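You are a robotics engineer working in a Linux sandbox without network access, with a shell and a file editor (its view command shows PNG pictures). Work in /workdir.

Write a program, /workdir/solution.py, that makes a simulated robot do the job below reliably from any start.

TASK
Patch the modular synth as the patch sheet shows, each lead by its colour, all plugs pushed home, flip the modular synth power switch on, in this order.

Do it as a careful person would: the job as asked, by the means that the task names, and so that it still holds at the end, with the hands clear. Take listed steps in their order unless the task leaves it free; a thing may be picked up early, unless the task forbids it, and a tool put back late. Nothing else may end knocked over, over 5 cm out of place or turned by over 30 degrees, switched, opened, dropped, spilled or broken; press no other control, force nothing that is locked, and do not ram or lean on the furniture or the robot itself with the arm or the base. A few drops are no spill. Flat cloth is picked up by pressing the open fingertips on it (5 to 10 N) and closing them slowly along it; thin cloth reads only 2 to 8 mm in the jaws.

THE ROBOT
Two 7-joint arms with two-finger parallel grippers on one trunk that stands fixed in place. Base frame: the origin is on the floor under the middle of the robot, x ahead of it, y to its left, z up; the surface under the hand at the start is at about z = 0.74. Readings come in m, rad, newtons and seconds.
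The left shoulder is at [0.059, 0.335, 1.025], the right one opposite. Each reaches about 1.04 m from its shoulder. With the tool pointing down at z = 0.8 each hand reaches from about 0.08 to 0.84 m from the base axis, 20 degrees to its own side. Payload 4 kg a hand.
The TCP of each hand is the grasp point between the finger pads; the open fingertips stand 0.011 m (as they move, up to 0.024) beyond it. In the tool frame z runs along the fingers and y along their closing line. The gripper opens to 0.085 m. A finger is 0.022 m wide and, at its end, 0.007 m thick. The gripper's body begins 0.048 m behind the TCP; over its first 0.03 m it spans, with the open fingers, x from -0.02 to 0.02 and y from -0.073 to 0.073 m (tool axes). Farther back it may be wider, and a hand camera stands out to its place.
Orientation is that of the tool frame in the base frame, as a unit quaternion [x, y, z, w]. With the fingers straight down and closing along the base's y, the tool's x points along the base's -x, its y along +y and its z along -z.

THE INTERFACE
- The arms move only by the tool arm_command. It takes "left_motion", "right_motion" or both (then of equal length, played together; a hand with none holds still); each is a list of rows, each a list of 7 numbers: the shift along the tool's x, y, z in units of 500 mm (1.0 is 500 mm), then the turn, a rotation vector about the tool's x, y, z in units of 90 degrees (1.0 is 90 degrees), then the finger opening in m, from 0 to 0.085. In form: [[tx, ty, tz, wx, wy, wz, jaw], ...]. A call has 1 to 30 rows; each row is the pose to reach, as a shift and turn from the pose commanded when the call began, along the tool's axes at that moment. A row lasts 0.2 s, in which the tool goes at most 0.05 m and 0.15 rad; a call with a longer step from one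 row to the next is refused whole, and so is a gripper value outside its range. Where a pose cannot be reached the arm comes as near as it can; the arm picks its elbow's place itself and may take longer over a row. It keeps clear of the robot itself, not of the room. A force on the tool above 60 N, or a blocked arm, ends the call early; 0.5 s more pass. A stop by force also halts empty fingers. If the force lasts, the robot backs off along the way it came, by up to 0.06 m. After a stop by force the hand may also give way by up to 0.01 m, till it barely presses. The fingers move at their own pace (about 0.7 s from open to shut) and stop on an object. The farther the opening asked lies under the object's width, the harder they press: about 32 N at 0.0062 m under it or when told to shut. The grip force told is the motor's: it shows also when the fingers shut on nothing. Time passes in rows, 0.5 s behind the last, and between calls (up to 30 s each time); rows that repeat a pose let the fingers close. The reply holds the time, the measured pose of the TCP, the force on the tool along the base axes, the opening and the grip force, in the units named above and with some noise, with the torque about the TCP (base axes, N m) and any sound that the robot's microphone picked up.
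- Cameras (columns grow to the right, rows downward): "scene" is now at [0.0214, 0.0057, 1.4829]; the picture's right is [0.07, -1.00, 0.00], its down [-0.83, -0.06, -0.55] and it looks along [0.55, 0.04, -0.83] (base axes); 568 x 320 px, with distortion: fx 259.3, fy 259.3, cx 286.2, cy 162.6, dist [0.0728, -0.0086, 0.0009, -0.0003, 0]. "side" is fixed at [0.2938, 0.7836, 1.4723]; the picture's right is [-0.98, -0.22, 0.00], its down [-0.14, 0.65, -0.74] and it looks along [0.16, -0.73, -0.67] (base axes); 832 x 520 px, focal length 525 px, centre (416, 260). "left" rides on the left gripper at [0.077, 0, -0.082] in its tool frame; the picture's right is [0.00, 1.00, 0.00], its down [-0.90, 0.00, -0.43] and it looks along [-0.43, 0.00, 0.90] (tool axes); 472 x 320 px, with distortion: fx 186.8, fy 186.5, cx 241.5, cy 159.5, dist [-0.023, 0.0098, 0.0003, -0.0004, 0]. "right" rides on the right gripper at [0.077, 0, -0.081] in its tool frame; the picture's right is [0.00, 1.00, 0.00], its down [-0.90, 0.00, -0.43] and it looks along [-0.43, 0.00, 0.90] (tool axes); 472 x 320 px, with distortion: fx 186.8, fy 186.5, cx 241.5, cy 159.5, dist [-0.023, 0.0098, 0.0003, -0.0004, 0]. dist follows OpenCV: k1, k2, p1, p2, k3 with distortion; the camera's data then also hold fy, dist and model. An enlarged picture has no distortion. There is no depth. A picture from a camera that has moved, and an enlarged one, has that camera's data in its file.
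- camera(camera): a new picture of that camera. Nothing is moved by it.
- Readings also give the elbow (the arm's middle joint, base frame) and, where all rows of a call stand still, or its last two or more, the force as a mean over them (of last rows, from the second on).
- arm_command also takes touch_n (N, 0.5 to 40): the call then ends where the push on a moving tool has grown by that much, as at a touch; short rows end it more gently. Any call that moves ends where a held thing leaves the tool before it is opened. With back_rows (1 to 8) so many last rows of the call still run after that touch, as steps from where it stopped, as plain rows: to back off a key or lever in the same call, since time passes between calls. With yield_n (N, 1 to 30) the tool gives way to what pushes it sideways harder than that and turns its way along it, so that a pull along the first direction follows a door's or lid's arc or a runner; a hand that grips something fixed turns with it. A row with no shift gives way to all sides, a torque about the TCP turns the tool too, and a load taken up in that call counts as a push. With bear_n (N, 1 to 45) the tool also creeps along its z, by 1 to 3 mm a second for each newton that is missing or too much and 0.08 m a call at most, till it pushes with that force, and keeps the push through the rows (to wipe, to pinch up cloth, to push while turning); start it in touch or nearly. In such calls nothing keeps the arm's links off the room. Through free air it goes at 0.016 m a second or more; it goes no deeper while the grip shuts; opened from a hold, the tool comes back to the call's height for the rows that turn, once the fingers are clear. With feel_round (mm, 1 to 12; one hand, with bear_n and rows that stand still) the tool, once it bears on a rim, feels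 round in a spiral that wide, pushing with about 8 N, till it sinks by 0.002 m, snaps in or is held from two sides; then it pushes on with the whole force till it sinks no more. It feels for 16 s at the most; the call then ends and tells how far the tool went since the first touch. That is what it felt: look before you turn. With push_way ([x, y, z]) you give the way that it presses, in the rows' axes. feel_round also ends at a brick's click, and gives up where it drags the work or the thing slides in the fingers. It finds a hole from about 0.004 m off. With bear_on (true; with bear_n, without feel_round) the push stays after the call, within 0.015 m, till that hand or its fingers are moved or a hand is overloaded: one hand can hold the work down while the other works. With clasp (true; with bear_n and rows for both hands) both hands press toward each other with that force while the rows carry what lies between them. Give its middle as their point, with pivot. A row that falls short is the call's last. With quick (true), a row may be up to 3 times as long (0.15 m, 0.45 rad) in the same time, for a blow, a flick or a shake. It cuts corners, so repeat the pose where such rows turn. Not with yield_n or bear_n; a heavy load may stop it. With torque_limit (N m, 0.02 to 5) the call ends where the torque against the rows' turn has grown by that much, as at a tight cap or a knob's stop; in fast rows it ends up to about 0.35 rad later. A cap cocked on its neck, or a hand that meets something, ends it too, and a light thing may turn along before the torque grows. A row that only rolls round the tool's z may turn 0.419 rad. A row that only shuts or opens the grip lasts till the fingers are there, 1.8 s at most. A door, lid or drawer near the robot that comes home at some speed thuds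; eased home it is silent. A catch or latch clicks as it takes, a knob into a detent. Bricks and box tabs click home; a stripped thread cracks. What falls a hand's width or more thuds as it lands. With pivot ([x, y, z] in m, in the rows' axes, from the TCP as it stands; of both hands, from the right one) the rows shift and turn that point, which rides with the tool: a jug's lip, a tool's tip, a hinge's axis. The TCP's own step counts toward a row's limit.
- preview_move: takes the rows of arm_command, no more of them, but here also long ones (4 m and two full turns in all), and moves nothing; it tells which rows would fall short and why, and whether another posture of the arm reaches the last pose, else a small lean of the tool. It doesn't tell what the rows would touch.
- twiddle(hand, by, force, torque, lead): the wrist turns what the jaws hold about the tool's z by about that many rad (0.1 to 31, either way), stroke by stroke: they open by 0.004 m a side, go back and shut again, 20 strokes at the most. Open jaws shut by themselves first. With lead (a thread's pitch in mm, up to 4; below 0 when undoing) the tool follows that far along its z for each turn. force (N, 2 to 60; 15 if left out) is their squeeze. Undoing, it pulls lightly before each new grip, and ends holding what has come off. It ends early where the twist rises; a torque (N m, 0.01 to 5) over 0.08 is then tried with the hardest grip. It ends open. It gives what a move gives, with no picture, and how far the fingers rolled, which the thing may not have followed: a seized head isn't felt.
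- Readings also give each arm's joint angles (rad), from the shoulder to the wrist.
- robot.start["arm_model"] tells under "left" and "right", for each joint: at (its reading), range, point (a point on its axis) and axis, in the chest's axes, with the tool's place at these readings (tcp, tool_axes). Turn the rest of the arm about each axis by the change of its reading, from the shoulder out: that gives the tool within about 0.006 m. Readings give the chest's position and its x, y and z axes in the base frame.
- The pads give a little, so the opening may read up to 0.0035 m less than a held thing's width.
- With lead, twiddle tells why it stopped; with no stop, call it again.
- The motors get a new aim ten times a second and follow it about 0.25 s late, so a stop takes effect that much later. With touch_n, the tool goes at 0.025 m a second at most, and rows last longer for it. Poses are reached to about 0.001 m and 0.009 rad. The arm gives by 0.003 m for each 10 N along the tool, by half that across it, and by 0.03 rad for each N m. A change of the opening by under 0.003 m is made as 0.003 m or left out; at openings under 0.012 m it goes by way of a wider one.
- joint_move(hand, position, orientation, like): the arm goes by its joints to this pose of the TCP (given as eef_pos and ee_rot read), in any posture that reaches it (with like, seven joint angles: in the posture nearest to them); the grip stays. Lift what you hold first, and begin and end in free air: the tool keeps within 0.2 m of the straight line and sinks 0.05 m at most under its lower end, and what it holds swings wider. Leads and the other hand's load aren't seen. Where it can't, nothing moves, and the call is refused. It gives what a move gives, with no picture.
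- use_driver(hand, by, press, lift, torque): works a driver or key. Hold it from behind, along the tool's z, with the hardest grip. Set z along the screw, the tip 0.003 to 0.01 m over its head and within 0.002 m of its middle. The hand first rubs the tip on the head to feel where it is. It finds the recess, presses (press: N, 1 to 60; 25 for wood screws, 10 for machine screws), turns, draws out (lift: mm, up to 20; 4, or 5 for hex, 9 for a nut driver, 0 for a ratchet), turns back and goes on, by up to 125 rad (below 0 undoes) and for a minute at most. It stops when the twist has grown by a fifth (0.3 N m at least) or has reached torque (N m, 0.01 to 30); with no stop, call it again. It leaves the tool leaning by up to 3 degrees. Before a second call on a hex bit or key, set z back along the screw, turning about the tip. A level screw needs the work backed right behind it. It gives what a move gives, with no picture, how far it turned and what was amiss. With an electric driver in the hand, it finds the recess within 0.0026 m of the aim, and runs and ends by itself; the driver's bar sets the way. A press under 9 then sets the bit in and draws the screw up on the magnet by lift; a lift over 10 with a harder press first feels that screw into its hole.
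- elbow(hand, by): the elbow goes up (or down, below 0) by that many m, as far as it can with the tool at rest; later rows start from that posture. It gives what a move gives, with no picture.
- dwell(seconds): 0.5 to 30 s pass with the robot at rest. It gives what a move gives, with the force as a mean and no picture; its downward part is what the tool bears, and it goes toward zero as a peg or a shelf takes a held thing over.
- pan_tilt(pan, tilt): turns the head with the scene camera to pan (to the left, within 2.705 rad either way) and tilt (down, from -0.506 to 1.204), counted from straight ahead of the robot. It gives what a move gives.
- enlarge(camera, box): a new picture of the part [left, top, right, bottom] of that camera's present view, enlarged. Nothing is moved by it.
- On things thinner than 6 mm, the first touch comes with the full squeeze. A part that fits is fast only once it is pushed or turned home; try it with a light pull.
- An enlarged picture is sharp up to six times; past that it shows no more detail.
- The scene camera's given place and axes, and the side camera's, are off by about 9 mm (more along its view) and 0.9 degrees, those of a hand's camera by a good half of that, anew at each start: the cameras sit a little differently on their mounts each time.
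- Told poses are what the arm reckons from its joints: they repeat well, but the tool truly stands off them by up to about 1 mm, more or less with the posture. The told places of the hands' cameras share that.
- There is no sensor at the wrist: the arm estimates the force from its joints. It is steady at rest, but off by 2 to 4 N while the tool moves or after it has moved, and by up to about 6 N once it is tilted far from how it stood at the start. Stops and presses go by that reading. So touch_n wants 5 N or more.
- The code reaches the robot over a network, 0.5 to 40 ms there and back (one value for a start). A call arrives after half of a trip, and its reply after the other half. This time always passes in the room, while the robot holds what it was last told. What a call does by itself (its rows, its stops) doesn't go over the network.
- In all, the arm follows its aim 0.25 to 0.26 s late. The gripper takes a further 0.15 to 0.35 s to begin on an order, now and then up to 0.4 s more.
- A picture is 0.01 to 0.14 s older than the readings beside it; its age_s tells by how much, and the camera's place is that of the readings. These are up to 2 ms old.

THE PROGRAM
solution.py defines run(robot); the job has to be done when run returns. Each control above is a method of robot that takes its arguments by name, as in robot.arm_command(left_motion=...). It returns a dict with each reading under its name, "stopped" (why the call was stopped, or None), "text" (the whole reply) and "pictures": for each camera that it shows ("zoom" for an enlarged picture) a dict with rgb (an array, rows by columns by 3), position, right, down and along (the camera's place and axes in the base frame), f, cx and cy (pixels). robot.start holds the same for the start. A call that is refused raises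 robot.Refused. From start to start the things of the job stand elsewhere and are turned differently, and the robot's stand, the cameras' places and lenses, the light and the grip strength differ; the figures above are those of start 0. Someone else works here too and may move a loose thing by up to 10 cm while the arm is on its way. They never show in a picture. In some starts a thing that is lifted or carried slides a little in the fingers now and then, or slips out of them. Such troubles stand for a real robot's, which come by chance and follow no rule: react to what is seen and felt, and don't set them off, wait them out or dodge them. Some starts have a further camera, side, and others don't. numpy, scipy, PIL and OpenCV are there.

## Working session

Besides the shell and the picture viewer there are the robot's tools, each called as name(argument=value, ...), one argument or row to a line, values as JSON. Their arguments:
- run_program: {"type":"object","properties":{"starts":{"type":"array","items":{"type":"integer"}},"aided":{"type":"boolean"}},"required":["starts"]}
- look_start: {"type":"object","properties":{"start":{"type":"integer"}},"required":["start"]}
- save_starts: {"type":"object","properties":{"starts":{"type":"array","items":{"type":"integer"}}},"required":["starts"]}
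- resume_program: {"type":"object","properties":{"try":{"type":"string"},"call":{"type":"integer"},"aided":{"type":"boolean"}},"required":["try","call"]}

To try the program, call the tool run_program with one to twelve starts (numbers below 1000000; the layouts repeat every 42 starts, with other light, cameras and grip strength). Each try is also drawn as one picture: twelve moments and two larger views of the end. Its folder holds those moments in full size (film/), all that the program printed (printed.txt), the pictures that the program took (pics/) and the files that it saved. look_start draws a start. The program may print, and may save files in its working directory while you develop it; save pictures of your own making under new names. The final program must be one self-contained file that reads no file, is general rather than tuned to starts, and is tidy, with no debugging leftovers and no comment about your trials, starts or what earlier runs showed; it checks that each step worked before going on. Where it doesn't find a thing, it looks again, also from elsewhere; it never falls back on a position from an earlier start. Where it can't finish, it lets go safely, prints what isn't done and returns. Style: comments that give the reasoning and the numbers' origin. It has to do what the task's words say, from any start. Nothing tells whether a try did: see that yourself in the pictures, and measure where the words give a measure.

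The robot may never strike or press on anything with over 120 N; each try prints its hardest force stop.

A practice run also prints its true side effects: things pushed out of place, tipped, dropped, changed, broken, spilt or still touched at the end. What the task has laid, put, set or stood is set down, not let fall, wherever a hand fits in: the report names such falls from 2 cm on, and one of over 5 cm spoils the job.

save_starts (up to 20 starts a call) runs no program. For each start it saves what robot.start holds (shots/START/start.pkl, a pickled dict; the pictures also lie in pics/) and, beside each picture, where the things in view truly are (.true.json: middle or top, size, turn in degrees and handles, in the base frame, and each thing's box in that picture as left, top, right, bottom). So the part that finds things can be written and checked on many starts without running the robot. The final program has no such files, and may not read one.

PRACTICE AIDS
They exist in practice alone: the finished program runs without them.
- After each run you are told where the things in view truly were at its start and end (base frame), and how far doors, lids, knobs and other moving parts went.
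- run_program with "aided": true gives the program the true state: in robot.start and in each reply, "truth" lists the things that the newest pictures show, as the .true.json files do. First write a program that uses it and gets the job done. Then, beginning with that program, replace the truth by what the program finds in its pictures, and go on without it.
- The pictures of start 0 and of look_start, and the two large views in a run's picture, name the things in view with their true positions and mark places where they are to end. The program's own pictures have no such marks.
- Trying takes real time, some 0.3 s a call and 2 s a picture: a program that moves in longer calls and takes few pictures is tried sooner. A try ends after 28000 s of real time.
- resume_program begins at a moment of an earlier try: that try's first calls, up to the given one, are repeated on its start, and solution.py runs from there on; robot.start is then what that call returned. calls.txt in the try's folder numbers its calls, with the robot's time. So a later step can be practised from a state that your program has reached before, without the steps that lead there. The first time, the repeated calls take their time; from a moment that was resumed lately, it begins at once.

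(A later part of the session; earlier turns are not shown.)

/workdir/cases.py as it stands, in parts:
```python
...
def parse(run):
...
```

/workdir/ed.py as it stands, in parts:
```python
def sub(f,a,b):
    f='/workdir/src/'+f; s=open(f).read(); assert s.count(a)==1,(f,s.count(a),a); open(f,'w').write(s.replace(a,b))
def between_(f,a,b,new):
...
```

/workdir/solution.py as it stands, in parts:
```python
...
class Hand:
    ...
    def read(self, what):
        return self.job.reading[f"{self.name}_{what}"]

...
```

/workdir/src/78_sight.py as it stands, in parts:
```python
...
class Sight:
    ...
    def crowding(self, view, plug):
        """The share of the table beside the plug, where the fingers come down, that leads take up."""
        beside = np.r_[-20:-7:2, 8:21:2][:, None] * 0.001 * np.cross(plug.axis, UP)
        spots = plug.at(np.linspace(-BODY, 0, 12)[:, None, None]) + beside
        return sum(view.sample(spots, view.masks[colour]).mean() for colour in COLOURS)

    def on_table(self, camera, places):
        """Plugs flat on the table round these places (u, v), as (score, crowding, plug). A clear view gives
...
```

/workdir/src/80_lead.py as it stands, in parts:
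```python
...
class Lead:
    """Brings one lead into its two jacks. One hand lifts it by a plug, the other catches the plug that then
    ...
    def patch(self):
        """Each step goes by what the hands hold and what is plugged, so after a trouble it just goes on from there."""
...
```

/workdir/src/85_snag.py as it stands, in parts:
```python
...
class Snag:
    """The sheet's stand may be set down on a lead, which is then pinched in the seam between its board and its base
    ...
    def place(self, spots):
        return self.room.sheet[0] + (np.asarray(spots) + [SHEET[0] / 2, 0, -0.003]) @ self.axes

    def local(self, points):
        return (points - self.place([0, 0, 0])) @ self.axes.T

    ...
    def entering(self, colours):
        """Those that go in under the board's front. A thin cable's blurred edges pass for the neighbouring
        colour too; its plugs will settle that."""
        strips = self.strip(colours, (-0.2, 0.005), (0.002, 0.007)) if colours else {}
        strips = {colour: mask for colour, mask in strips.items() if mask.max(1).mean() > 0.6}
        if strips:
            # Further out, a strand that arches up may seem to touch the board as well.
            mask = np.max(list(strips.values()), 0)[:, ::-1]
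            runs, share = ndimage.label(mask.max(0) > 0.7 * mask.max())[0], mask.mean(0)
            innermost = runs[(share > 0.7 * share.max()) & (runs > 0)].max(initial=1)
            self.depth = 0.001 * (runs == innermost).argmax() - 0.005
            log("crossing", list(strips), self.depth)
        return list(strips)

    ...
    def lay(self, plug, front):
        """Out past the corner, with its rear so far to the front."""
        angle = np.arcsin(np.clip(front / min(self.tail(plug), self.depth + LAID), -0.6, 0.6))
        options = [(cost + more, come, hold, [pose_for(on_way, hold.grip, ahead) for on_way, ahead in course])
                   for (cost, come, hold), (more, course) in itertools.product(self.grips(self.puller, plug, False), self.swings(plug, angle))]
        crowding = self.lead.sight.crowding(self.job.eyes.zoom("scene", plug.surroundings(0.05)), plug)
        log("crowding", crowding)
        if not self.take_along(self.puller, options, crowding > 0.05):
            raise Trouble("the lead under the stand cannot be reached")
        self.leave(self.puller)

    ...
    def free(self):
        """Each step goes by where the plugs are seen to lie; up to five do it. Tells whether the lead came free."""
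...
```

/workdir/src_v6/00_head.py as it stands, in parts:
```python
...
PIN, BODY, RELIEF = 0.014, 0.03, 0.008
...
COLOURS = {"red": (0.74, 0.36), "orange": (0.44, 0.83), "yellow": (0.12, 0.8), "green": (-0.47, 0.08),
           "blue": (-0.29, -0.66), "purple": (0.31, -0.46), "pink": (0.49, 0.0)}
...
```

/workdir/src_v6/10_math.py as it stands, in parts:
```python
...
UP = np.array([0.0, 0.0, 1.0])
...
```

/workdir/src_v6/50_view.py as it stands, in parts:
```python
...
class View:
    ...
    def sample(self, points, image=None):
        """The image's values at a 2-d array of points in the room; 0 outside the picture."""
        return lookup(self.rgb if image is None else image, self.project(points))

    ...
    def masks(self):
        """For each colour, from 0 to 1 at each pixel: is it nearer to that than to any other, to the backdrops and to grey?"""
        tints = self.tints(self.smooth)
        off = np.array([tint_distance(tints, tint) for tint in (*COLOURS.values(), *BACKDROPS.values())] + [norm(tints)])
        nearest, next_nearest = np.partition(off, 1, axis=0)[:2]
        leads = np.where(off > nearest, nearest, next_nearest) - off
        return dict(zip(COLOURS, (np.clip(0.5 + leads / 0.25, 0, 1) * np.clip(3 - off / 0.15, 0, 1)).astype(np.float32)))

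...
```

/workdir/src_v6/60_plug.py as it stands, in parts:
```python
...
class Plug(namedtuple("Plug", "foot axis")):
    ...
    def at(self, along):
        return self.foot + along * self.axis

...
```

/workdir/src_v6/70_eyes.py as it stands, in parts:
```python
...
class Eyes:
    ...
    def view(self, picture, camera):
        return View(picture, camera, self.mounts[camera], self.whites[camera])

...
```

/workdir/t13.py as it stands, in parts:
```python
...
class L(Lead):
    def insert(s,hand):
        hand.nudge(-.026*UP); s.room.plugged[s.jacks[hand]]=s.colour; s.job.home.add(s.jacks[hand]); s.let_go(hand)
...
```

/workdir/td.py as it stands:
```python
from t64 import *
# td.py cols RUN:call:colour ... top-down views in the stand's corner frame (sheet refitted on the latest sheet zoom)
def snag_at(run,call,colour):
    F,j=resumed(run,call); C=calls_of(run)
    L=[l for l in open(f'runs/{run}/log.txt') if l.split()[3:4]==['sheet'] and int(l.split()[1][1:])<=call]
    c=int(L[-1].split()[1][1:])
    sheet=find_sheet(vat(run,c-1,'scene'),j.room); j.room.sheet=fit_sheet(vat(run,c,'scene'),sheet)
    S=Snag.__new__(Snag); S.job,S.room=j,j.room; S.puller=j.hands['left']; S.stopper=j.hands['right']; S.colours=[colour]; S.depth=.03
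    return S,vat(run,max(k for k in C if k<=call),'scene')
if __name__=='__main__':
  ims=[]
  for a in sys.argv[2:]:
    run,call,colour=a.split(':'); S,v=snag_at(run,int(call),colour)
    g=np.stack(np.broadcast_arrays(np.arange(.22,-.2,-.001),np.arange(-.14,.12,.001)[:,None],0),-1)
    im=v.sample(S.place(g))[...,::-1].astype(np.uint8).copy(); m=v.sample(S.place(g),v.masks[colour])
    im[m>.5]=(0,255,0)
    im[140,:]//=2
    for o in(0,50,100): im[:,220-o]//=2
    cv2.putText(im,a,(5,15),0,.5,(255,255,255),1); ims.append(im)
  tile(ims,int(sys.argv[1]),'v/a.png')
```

```bash
cd /workdir && cat > v/e1.py <<'EOF'
import sys; sys.path.insert(0,'/workdir')
from ed import *
sub('78_sight.py','''        """The share of the table beside the plug, where the fingers come down, that leads take up."""
        beside = np.r_[-20:-7:2, 8:21:2][:, None] * 0.001 * np.cross(plug.axis, UP)
        spots = plug.at(np.linspace(-BODY, 0, 12)[:, None, None]) + beside
        return sum(view.sample(spots, view.masks[colour]).mean() for colour in COLOURS)
''','''        """The share of the table beside the plug, where the fingers come down, that leads take up.
        Seen aslant, the plug itself covers it up to 10 mm from its axis."""
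        beside = 0.001 * np.r_[-20:-7:2, 8:21:2]
        spots = plug.at(np.linspace(-BODY, 0, 12)[:, None, None]) + beside[:, None] * np.cross(plug.axis, UP)
        return sum((view.sample(spots, view.masks[colour]) * (abs(beside) > 0.011 * (colour == self.colour))).mean() for colour in COLOURS)
''')
sub('85_snag.py','self.depth = 0.001 * (runs == innermost).argmax() - 0.005','self.depth = max(0.001 * (runs == innermost).argmax() - 0.005, 0.005)')
EOF
python v/e1.py; cat > t69.py <<'EOF'
from td import *
G=Snag.free.__globals__; G['log']=lambda *a:None
for run,call,colour in(('054_start38',131,'purple'),('054_start3',153,'pink'),('054_start8',46,'pink'),('054_start19',158,'pink'),('054_start38',47,'purple')):
  S,v=snag_at(run,call,colour); S.job.eyes.zoom=lambda *a:v
  L=Lead(S.job,colour,S.job.patch[colour])
  print(run,[(round(float(c),3),S.local(p.foot).round(2)) for s,c,p in L.sight.on_table('scene',[S.room.panel.local(S.place([.08,-.02,0]))[:2]])])
EOF
OMP_NUM_THREADS=1 python t69.py; sed -i 's/Snag.find *=.*$/Snag.emerging=lambda s,c:[]/' t13.py; grep -n "Snag" t13.py
```

```text
054_start38 [(0.063, array([0.12, 0.02, 0.  ])), (0.237, array([0.08, 0.1 , 0.  ]))]
054_start3 [(0.032, array([0.16, 0.04, 0.  ])), (0.038, array([0.13, 0.01, 0.  ]))]
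054_start8 [(0.054, array([-0.14,  0.07,  0.  ]))]
054_start19 [(0.061, array([ 0.16, -0.02,  0.  ])), (0.062, array([0.14, 0.02, 0.  ]))]
054_start38 [(0.097, array([ 0.07, -0.03,  0.  ]))]
20:Snag.emerging=lambda s,c:[]
```

```bash
cd /workdir && sed -i 's/crowding > 0.05)/crowding > 0.14)/' src/85_snag.py && cat t13.py && export OMP_NUM_THREADS=1 && (timeout 560 python t13.py q 31 20 29 3 > v/q1.txt 2>&1 &); OMP_NUM_THREADS=1 timeout 560 python t13.py q 8 19 38 0 > v/q2.txt 2>&1; sleep 10; tail -n 12 v/q1.txt v/q2.txt | cut -c1-250
```

```text
from fake import *
import io,contextlib,dev
PATCH=dict(green=[(1,0),(3,0)],blue=[(1,1),(2,0)],purple=[(3,1),(4,0)],red=[(2,2),(4,1)],pink=[(4,2),(5,0)],orange=[(3,2),(5,1)],yellow=[(0,2),(1,2)])
def layout(n):
    F=Fake(n); j=Job(F); v=j.eyes.lenses['scene']; P=j.room.panel=find_panel(v); j.room.sheet=find_sheet(v,j.room); j.plugs={}
    T={}
    for f in glob.glob(f'shots/{n}/pics/*.true.json'):
        for t in json.load(open(f))['things']:
            if t['name'].endswith(' plug'): T.setdefault(t['name'].split()[0],set()).add(tuple(t['centre']))
    for c in PATCH:
        pts=np.array(sorted(T.get(c,[])))
        if len(pts)!=2: pts=P.place({'pink':[[-.38,.19,0],[-.03,.16,0]],'orange':[[.02,.17,0],[.37,.15,0]],'purple':[[-.38,.15,0],[-.03,.19,0]],'yellow':[[-.44,-.15,0],[-.1,-.15,0]],'green':[[-.42,-.11,0],[-.08,-.12,0]]}.get(c,[[0,-.13,0],[.35,-.13,0]]))
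        pts[:,2]=j.room.table+PLUG_RADIUS; a=unit(pts[0]-pts[1]); j.plugs[c]=[Plug(pts[0]+.008*a,a),Plug(pts[1]-.008*a,-a)]
    return F,j
def _fl(s):
    for h in s.job.hands.values(): s.job.park(h)
    return [(0,p) for p in s.job.plugs[s.colour]]
Sight.find_loose=_fl
Survey.follow_synth=lambda s:None
Snag.emerging=lambda s,c:[]
Sight.look_again=lambda s,h,p:p
Sight.dangling=lambda s,cameras,near,half,step:Plug(near-.015*UP,-UP)
Sight.settled=lambda s,c,p:p
Sight.check_grip=lambda s,h:None
class L(Lead):
    def insert(s,hand):
        hand.nudge(-.026*UP); s.room.plugged[s.jacks[hand]]=s.colour; s.job.home.add(s.jacks[hand]); s.let_go(hand)
Eyes.zoom=lambda *a:None
dev.checkpoint=lambda *a:None
for n in map(int,sys.argv[2:]):
    F,j=layout(n); t0=time.time(); out=io.StringIO(); res=[]
    with contextlib.redirect_stdout(out):
        for h in j.hands.values(): j.park(h)
        for c in patching_order(PATCH):
            print('=====',c)
            L(j,c,PATCH[c]).patch()
            if not j.home.issuperset(PATCH[c]):
                res.append(f'{c}: {j.last_trouble}')
                for h in j.hands.values():
                    h.held=None; j.room.plugged.update({k:c for k in PATCH[c]})
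                    F.set(h.name,np.array(F.start[h.name+'_joint angles'])); j.reading=F.r; h.aim=h.pose
    txt=out.getvalue()
    if sys.argv[1]=='v': print('\n'.join(l[:170] for l in txt.split('\n') if not any(k in l for k in('gap','touch','dangles'))))
    print(n,j.room.panel.origin[:2].round(2),'sim',round(F.t),'calls',F.n,'cpu',round(time.time()-t0),'short',txt.count('short'),'swap',txt.count('let dangle'),'nowatch',txt.count('] None'),'skew',txt.count('skew')-txt.count('skew 0 '),'pinned',txt.count('pinned True'),'tr',{l.split('TROUBLE')[1] for l in txt.split('\n') if 'TROUBLE' in l} or '',res or '',flush=True)
==> v/q1.txt <==
31 [0.42 0.  ] sim 531 calls 355 cpu 34 short 1 swap 3 nowatch 1 skew 0 pinned 0 tr  
20 [ 0.61 -0.06] sim 461 calls 314 cpu 28 short 0 swap 1 nowatch 0 skew 0 pinned 0 tr  
29 [0.56 0.08] sim 493 calls 323 cpu 29 short 0 swap 1 nowatch 0 skew 0 pinned 0 tr  
3 [ 0.52 -0.03] sim 477 calls 310 cpu 30 short 0 swap 0 nowatch 0 skew 0 pinned 0 tr  

==> v/q2.txt <==
8 [ 0.5  -0.04] sim 495 calls 330 cpu 29 short 0 swap 1 nowatch 0 skew 0 pinned 0 tr  
19 [ 0.39 -0.06] sim 464 calls 330 cpu 41 short 0 swap 2 nowatch 1 skew 0 pinned 0 tr {' the left hand has no clear way'} 
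38 [0.47 0.11] sim 468 calls 306 cpu 30 short 0 swap 0 nowatch 0 skew 0 pinned 0 tr  
0 [ 0.51 -0.05] sim 490 calls 328 cpu 30 short 0 swap 1 nowatch 0 skew 0 pinned 0 tr  
```

```bash
cd /workdir && ./build.sh && wc -l solution.py && python -c "import ast;ast.parse(open('solution.py').read())" && ls src && cat build.sh
```

```text
2535 solution.py
00_head.py
05_dev.py
10_math.py
20_kin.py
30_room.py
40_hand.py
50_view.py
55_sheet.py
60_plug.py
70_eyes.py
72_survey.py
75_grips.py
78_sight.py
80_lead.py
85_snag.py
90_job.py
#!/bin/sh
# build.sh [extra files]: concatenates src/ (and extras) into solution.py
cd /workdir && cat src/[0-9]*.py "$@" > solution.py && python -m py_compile solution.py
```

run_program(
  starts=[3,8,19,23,38,199,35,11],
)

```text
start 3: the program ran to its end; ended at 1063 s after 879 calls; force stops 0; side effects: none; picture: runs/056_start3/film.png
truly, at the start (base frame, m): yellow patch lead middle [0.353, 0.203, 0.743]; yellow plug middle [0.353, 0.377, 0.746], turned -5.0 degrees; yellow plug middle [0.352, 0.029, 0.746], turned -5.0 degrees; blue patch lead middle [0.384, -0.346, 0.743]; blue plug middle [0.357, -0.174, 0.746], turned 5.0 degrees; blue plug middle [0.411, -0.518, 0.746], turned 5.0 degrees; green patch lead middle [0.398, 0.181, 0.743]; green plug middle [0.414, 0.354, 0.746], turned -10.0 degrees; green plug middle [0.381, 0.008, 0.746], turned -9.0 degrees; red patch lead middle [0.375, -0.2, 0.743]; red plug middle [0.331, -0.032, 0.746], turned 10.0 degrees; red plug middle [0.419, -0.369, 0.746], turned 11.0 degrees; purple patch lead middle [0.678, 0.194, 0.743]; purple plug middle [0.736, 0.358, 0.746], turned -23.0 degrees; purple plug middle [0.621, 0.03, 0.746], turned -24.0 degrees; orange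 patch lead middle [0.609, -0.261, 0.743]
truly, at the end (base frame, m): yellow patch lead middle [0.457, 0.033, 0.901]; yellow plug middle [0.44, 0.084, 0.811], turned -60.0 degrees; yellow plug middle [0.44, 0.026, 0.81], turned -153.0 degrees; blue patch lead middle [0.538, 0.009, 0.877]; blue plug middle [0.475, 0.026, 0.811], turned -98.0 degrees; blue plug middle [0.511, -0.032, 0.812], turned 178.0 degrees; green patch lead middle [0.55, -0.039, 0.88]; green plug middle [0.51, 0.026, 0.81], turned -54.0 degrees; green plug middle [0.511, -0.09, 0.81], turned -86.0 degrees; red patch lead middle [0.482, -0.087, 0.898]; red plug middle [0.441, -0.032, 0.81], turned -108.0 degrees; red plug middle [0.477, -0.148, 0.81], turned -72.0 degrees; purple patch lead middle [0.514, -0.123, 0.905]; purple plug middle [0.476, -0.09, 0.81], turned -29.0 degrees; purple plug middle [0.512, -0.148, 0.811], turned -79.0 degrees; orange patch lead middle [0.479, -0.135, 0.901]
Not done: the power is not seen to be on; leads still to be patched: pink. Last trouble: the lead under the stand cannot be reached.

start 8: the program ran to its end; ended at 1324 s after 1038 calls; force stops 0; side effects: none; picture: runs/056_start8/film.png
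truly, at the start (base frame, m): yellow patch lead middle [0.335, 0.236, 0.743]; yellow plug middle [0.344, 0.409, 0.746], turned -8.0 degrees; yellow plug middle [0.326, 0.062, 0.746], turned -8.0 degrees; blue patch lead middle [0.331, -0.187, 0.743]; blue plug middle [0.329, -0.013, 0.746], turned -4.0 degrees; blue plug middle [0.333, -0.361, 0.746], turned -3.0 degrees; green patch lead middle [0.377, 0.213, 0.743]; green plug middle [0.391, 0.386, 0.746], turned -9.0 degrees; green plug middle [0.363, 0.039, 0.746], turned -8.0 degrees; red patch lead middle [0.389, -0.222, 0.743]; red plug middle [0.381, -0.048, 0.746], turned -1.0 degrees; red plug middle [0.398, -0.396, 0.746], turned -1.0 degrees; purple patch lead middle [0.631, 0.24, 0.743]; purple plug middle [0.625, 0.414, 0.746], turned -1.0 degrees; purple plug middle [0.639, 0.066, 0.746], turned -2.0 degrees; orange patch lead middle [0.687, -0.224, 0.743]
truly, at the end (base frame, m): yellow patch lead middle [0.465, 0.051, 0.905]; yellow plug middle [0.445, 0.031, 0.81], turned 96.0 degrees; yellow plug middle [0.446, 0.089, 0.811], turned 119.0 degrees; blue patch lead middle [0.522, 0.031, 0.892]; blue plug middle [0.48, 0.031, 0.81], turned 32.0 degrees; blue plug middle [0.514, -0.028, 0.811], turned 150.0 degrees; green patch lead middle [0.543, -0.037, 0.894]; green plug middle [0.515, 0.03, 0.81], turned -57.0 degrees; green plug middle [0.513, -0.086, 0.81], turned -87.0 degrees; red patch lead middle [0.473, -0.084, 0.902]; red plug middle [0.444, -0.027, 0.812], turned -102.0 degrees; red plug middle [0.477, -0.144, 0.81], turned -49.0 degrees; purple patch lead middle [0.515, -0.12, 0.904]; purple plug middle [0.478, -0.085, 0.811], turned -30.0 degrees; purple plug middle [0.512,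 -0.144, 0.811], turned -74.0 degrees; orange patch lead middle [0.478, -0.131, 0.9]

start 19: the program ran to its end; ended at 1968 s after 1567 calls; force stops 0; side effects: none; picture: runs/056_start19/film.png
truly, at the start (base frame, m): yellow patch lead middle [0.243, 0.12, 0.743]; yellow plug middle [0.25, 0.294, 0.746], turned -7.0 degrees; yellow plug middle [0.236, -0.053, 0.746], turned -7.0 degrees; blue patch lead middle [0.239, -0.316, 0.743]; blue plug middle [0.251, -0.142, 0.746], turned -8.0 degrees; blue plug middle [0.227, -0.489, 0.746], turned -8.0 degrees; green patch lead middle [0.276, 0.145, 0.743]; green plug middle [0.286, 0.319, 0.746], turned -8.0 degrees; green plug middle [0.264, -0.028, 0.746], turned -7.0 degrees; red patch lead middle [0.282, -0.307, 0.743]; red plug middle [0.282, -0.133, 0.746], turned -4.0 degrees; red plug middle [0.282, -0.481, 0.746], turned -3.0 degrees; purple patch lead middle [0.492, 0.126, 0.743]; purple plug middle [0.464, 0.297, 0.746], turned 6.0 degrees; purple plug middle [0.522, -0.046, 0.746], turned 5.0 degrees; orange patch lead middle [0.602, -0.277, 0.743]
truly, at the end (base frame, m): yellow patch lead middle [0.315, 0.035, 0.9]; yellow plug middle [0.338, 0.076, 0.81], turned -91.0 degrees; yellow plug middle [0.339, 0.018, 0.811], turned -111.0 degrees; blue patch lead middle [0.424, -0.031, 0.852]; blue plug middle [0.374, 0.019, 0.811], turned 124.0 degrees; blue plug middle [0.41, -0.038, 0.811], turned -160.0 degrees; green patch lead middle [0.441, -0.051, 0.87]; green plug middle [0.409, 0.02, 0.811], turned -58.0 degrees; green plug middle [0.411, -0.096, 0.811], turned -58.0 degrees; red patch lead middle [0.39, -0.085, 0.887]; red plug middle [0.34, -0.04, 0.81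], turned -70.0 degrees; red plug middle [0.378, -0.155, 0.81], turned -27.0 degrees; purple patch lead middle [0.42, -0.129, 0.902]; purple plug middle [0.376, -0.097, 0.81], turned -28.0 degrees; purple plug middle [0.413, -0.154, 0.81], turned -72.0 degrees; orange patch lead middle [0.356, -0.13, 0.885]

start 23: the program ran to its end; ended at 1034 s after 842 calls; force stops 0; side effects: none; picture: runs/056_start23/film.png
truly, at the start (base frame, m): yellow patch lead middle [0.345, 0.187, 0.743]; yellow plug middle [0.354, 0.361, 0.746], turned -7.0 degrees; yellow plug middle [0.337, 0.014, 0.746], turned -7.0 degrees; blue patch lead middle [0.372, -0.314, 0.744]; blue plug middle [0.315, -0.151, 0.746], turned -78.0 degrees; blue plug middle [0.429, -0.478, 0.746], turned 14.0 degrees; green patch lead middle [0.389, 0.202, 0.743]; green plug middle [0.4, 0.376, 0.746], turned -8.0 degrees; green plug middle [0.378, 0.028, 0.746], turned -7.0 degrees; red patch lead middle [0.362, -0.242, 0.743]; red plug middle [0.36, -0.07, 0.746], turned 1.0 degrees; red plug middle [0.365, -0.414, 0.746], turned 4.0 degrees; purple patch lead middle [0.645, 0.165, 0.743]; purple plug middle [0.641, 0.338, 0.746], turned -2.0 degrees; purple plug middle [0.65, -0.01, 0.746], turned -3.0 degrees; orange patch lead middle [0.623, -0.303, 0.743]
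truly, at the end (base frame, m): yellow patch lead middle [0.475, 0.115, 0.901]; yellow plug middle [0.461, 0.168, 0.811], turned -65.0 degrees; yellow plug middle [0.458, 0.11, 0.81], turned -157.0 degrees; blue patch lead middle [0.554, 0.087, 0.878]; blue plug middle [0.493, 0.108, 0.812], turned -88.0 degrees; blue plug middle [0.524, 0.048, 0.812], turned 174.0 degrees; green patch lead middle [0.561, 0.038, 0.882]; green plug middle [0.528, 0.106, 0.811], turned -57.0 degrees; green plug middle [0.52, -0.01, 0.812], turned -90.0 degrees; red patch lead middle [0.487, 0.009, 0.899]; red plug middle [0.454, 0.053, 0.811], turned -69.0 degrees; red plug middle [0.481, -0.066, 0.811], turned -124.0 degrees; purple patch lead middle [0.52, -0.044, 0.904]; purple plug middle [0.485, -0.007, 0.811], turned -33.0 degrees; purple plug middle [0.516, -0.068, 0.81], turned -77.0 degrees; orange patch lead middle [0.49, -0.054, 0.898]
Not done: the power is not seen to be on; leads still to be patched: pink. Last trouble: the lead under the stand cannot be reached.

start 38: the program ran to its end; ended at 1287 s after 1054 calls; force stops 0; side effects: none; picture: runs/056_start38/film.png
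truly, at the start (base frame, m): yellow patch lead middle [0.332, 0.301, 0.743]; yellow plug middle [0.368, 0.472, 0.746], turned -17.0 degrees; yellow plug middle [0.295, 0.131, 0.746], turned -17.0 degrees; blue patch lead middle [0.29, -0.216, 0.743]; blue plug middle [0.3, -0.042, 0.746], turned -8.0 degrees; blue plug middle [0.278, -0.39, 0.746], turned -8.0 degrees; green patch lead middle [0.292, 0.231, 0.743]; green plug middle [0.306, 0.404, 0.746], turned -9.0 degrees; green plug middle [0.278, 0.057, 0.746], turned -8.0 degrees; red patch lead middle [0.323, -0.102, 0.743]; red plug middle [0.329, 0.072, 0.746], turned -6.0 degrees; red plug middle [0.316, -0.276, 0.746], turned -6.0 degrees; purple patch lead middle [0.693, 0.206, 0.744]; purple plug middle [0.722, 0.376, 0.746], turned -14.0 degrees; purple plug middle [0.663, 0.034, 0.746], turned 170.0 degrees; orange patch lead middle [0.592, -0.126, 0.743]
truly, at the end (base frame, m): yellow patch lead middle [0.428, 0.19, 0.901]; yellow plug middle [0.41, 0.242, 0.811], turned -59.0 degrees; yellow plug middle [0.41, 0.184, 0.811], turned -156.0 degrees; blue patch lead middle [0.506, 0.165, 0.879]; blue plug middle [0.444, 0.184, 0.811], turned -108.0 degrees; blue plug middle [0.479, 0.125, 0.812], turned -168.0 degrees; green patch lead middle [0.517, 0.117, 0.883]; green plug middle [0.48, 0.184, 0.811], turned -56.0 degrees; green plug middle [0.479, 0.067, 0.81], turned -94.0 degrees; red patch lead middle [0.455, 0.088, 0.89]; red plug middle [0.409, 0.126, 0.811], turned -99.0 degrees; red plug middle [0.444, 0.009, 0.81], turned -120.0 degrees; purple patch lead middle [0.707, 0.334, 0.747]; purple plug middle [0.701, 0.457, 0.746], turned 22.0 degrees; purple plug middle [0.622, 0.377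, 0.746], turned 23.0 degrees; orange patch lead middle [0.436, 0.018, 0.904]
Not done: the power is not seen to be on; leads still to be patched: purple, pink. Last trouble: the lead was caught under the sheet's stand.

start 199: the program ran to its end; ended at 1754 s after 1462 calls; force stops 0; side effects: ms red b is still touched; ms red lead is still touched; picture: runs/056_start199/film.png
truly, at the start (base frame, m): yellow patch lead middle [0.251, 0.203, 0.743]; yellow plug middle [0.253, 0.377, 0.746], turned -5.0 degrees; yellow plug middle [0.248, 0.029, 0.746], turned -5.0 degrees; blue patch lead middle [0.237, -0.275, 0.743]; blue plug middle [0.227, -0.101, 0.746], turned -1.0 degrees; blue plug middle [0.246, -0.448, 0.746], turned -1.0 degrees; green patch lead middle [0.222, 0.187, 0.743]; green plug middle [0.222, 0.361, 0.746], turned -5.0 degrees; green plug middle [0.221, 0.013, 0.746], turned -4.0 degrees; red patch lead middle [0.286, -0.304, 0.743]; red plug middle [0.284, -0.13, 0.746], turned -3.0 degrees; red plug middle [0.288, -0.478, 0.746], turned -3.0 degrees; purple patch lead middle [0.6, 0.092, 0.743]; purple plug middle [0.616, 0.264, 0.746], turned -9.0 degrees; purple plug middle [0.586, -0.082, 0.746], turned -7.0 degrees; orange patch lead middle [0.565, -0.18, 0.743]
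truly, at the end (base frame, m): yellow patch lead middle [0.401, 0.109, 0.851]; yellow plug middle [0.359, 0.129, 0.812], turned -131.0 degrees; yellow plug middle [0.346, 0.072, 0.811], turned -150.0 degrees; blue patch lead middle [0.407, 0.029, 0.89]; blue plug middle [0.38, 0.065, 0.812], turned -174.0 degrees; blue plug middle [0.402, 0.001, 0.811], turned -134.0 degrees; green patch lead middle [0.41, 0.013, 0.883]; green plug middle [0.414, 0.057, 0.812], turned -64.0 degrees; green plug middle [0.389, -0.056, 0.812], turned -106.0 degrees; red patch lead middle [0.173, -0.158, 0.719]; red plug middle [0.175, -0.167, 0.602], turned 9.0 degrees; red plug middle [0.141, -0.212, 0.746], turned -152.0 degrees; purple patch lead middle [0.405, -0.071, 0.892]; purple plug middle [0.355, -0.048, 0.81], turned -72.0 degrees; purple plug middle [0.377, -0.113, 0.811], turned -75.0 degrees; orange patch lead middle [0.367, -0.102, 0.866]
Not done: the power is not seen to be on; leads still to be patched: red, pink. Last trouble: the dangling plug cannot be reached.

start 35: the program ran to its end; ended at 1024 s after 838 calls; force stops 0; side effects: none; picture: runs/056_start35/film.png
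truly, at the start (base frame, m): yellow patch lead middle [0.284, 0.281, 0.743]; yellow plug middle [0.291, 0.455, 0.746], turned -7.0 degrees; yellow plug middle [0.276, 0.108, 0.746], turned -7.0 degrees; blue patch lead middle [0.28, -0.193, 0.743]; blue plug middle [0.274, -0.019, 0.746], turned -2.0 degrees; blue plug middle [0.286, -0.367, 0.746], turned -2.0 degrees; green patch lead middle [0.324, 0.293, 0.743]; green plug middle [0.325, 0.467, 0.746], turned -5.0 degrees; green plug middle [0.323, 0.119, 0.746], turned -4.0 degrees; red patch lead middle [0.33, -0.135, 0.743]; red plug middle [0.325, 0.039, 0.746], turned -3.0 degrees; red plug middle [0.334, -0.309, 0.746], turned -2.0 degrees; purple patch lead middle [0.722, 0.251, 0.743]; purple plug middle [0.745, 0.424, 0.746], turned -11.0 degrees; purple plug middle [0.701, 0.078, 0.746], turned -11.0 degrees; orange patch lead middle [0.595, -0.166, 0.743]
truly, at the end (base frame, m): yellow patch lead middle [0.407, 0.2, 0.902]; yellow plug middle [0.392, 0.253, 0.812], turned -62.0 degrees; yellow plug middle [0.392, 0.194, 0.81], turned -157.0 degrees; blue patch lead middle [0.488, 0.174, 0.879]; blue plug middle [0.427, 0.194, 0.81], turned -109.0 degrees; blue plug middle [0.461, 0.136, 0.812], turned 177.0 degrees; green patch lead middle [0.499, 0.127, 0.882]; green plug middle [0.462, 0.194, 0.81], turned -57.0 degrees; green plug middle [0.461, 0.078, 0.81], turned -86.0 degrees; red patch lead middle [0.436, 0.098, 0.891]; red plug middle [0.391, 0.137, 0.811], turned -87.0 degrees; red plug middle [0.425, 0.02, 0.811], turned -120.0 degrees; purple patch lead middle [0.473, 0.056, 0.895]; purple plug middle [0.46, 0.02, 0.811], turned 107.0 degrees; purple plug middle [0.426, 0.078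, 0.812], turned 59.0 degrees; orange patch lead middle [0.415, 0.028, 0.904]

start 11: the program ran to its end; ended at 1169 s after 930 calls; force stops 0; side effects: none; picture: runs/056_start11/film.png
truly, at the start (base frame, m): yellow patch lead middle [0.295, 0.119, 0.743]; yellow plug middle [0.296, 0.293, 0.746], turned -5.0 degrees; yellow plug middle [0.295, -0.055, 0.746], turned -5.0 degrees; blue patch lead middle [0.279, -0.306, 0.743]; blue plug middle [0.276, -0.132, 0.746], turned -4.0 degrees; blue plug middle [0.281, -0.48, 0.746], turned -3.0 degrees; green patch lead middle [0.345, 0.106, 0.743]; green plug middle [0.355, 0.28, 0.746], turned -8.0 degrees; green plug middle [0.333, -0.068, 0.746], turned -7.0 degrees; red patch lead middle [0.331, -0.329, 0.743]; red plug middle [0.34, -0.155, 0.746], turned -7.0 degrees; red plug middle [0.322, -0.502, 0.746], turned -6.0 degrees; purple patch lead middle [0.64, 0.1, 0.743]; purple plug middle [0.692, 0.264, 0.746], turned -16.0 degrees; purple plug middle [0.591, -0.066, 0.746], turned -16.0 degrees; orange patch lead middle [0.619, -0.304, 0.743]
truly, at the end (base frame, m): yellow patch lead middle [0.406, 0.083, 0.903]; yellow plug middle [0.398, 0.134, 0.81], turned -75.0 degrees; yellow plug middle [0.398, 0.076, 0.81], turned -155.0 degrees; blue patch lead middle [0.495, 0.052, 0.877]; blue plug middle [0.433, 0.076, 0.81], turned -149.0 degrees; blue plug middle [0.468, 0.018, 0.812], turned -143.0 degrees; green patch lead middle [0.506, 0.017, 0.878]; green plug middle [0.468, 0.076, 0.81], turned -100.0 degrees; green plug middle [0.469, -0.04, 0.812], turned -70.0 degrees; red patch lead middle [0.439, -0.02, 0.895]; red plug middle [0.398, 0.018, 0.81], turned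 -29.0 degrees; red plug middle [0.434, -0.098, 0.81], turned -119.0 degrees; purple patch lead middle [0.473, -0.092, 0.898]; purple plug middle [0.469, -0.098, 0.811], turned 165.0 degrees; purple plug middle [0.434, -0.04, 0.811], turned 122.0 degrees; orange patch lead middle [0.434, -0.092, 0.902]
```

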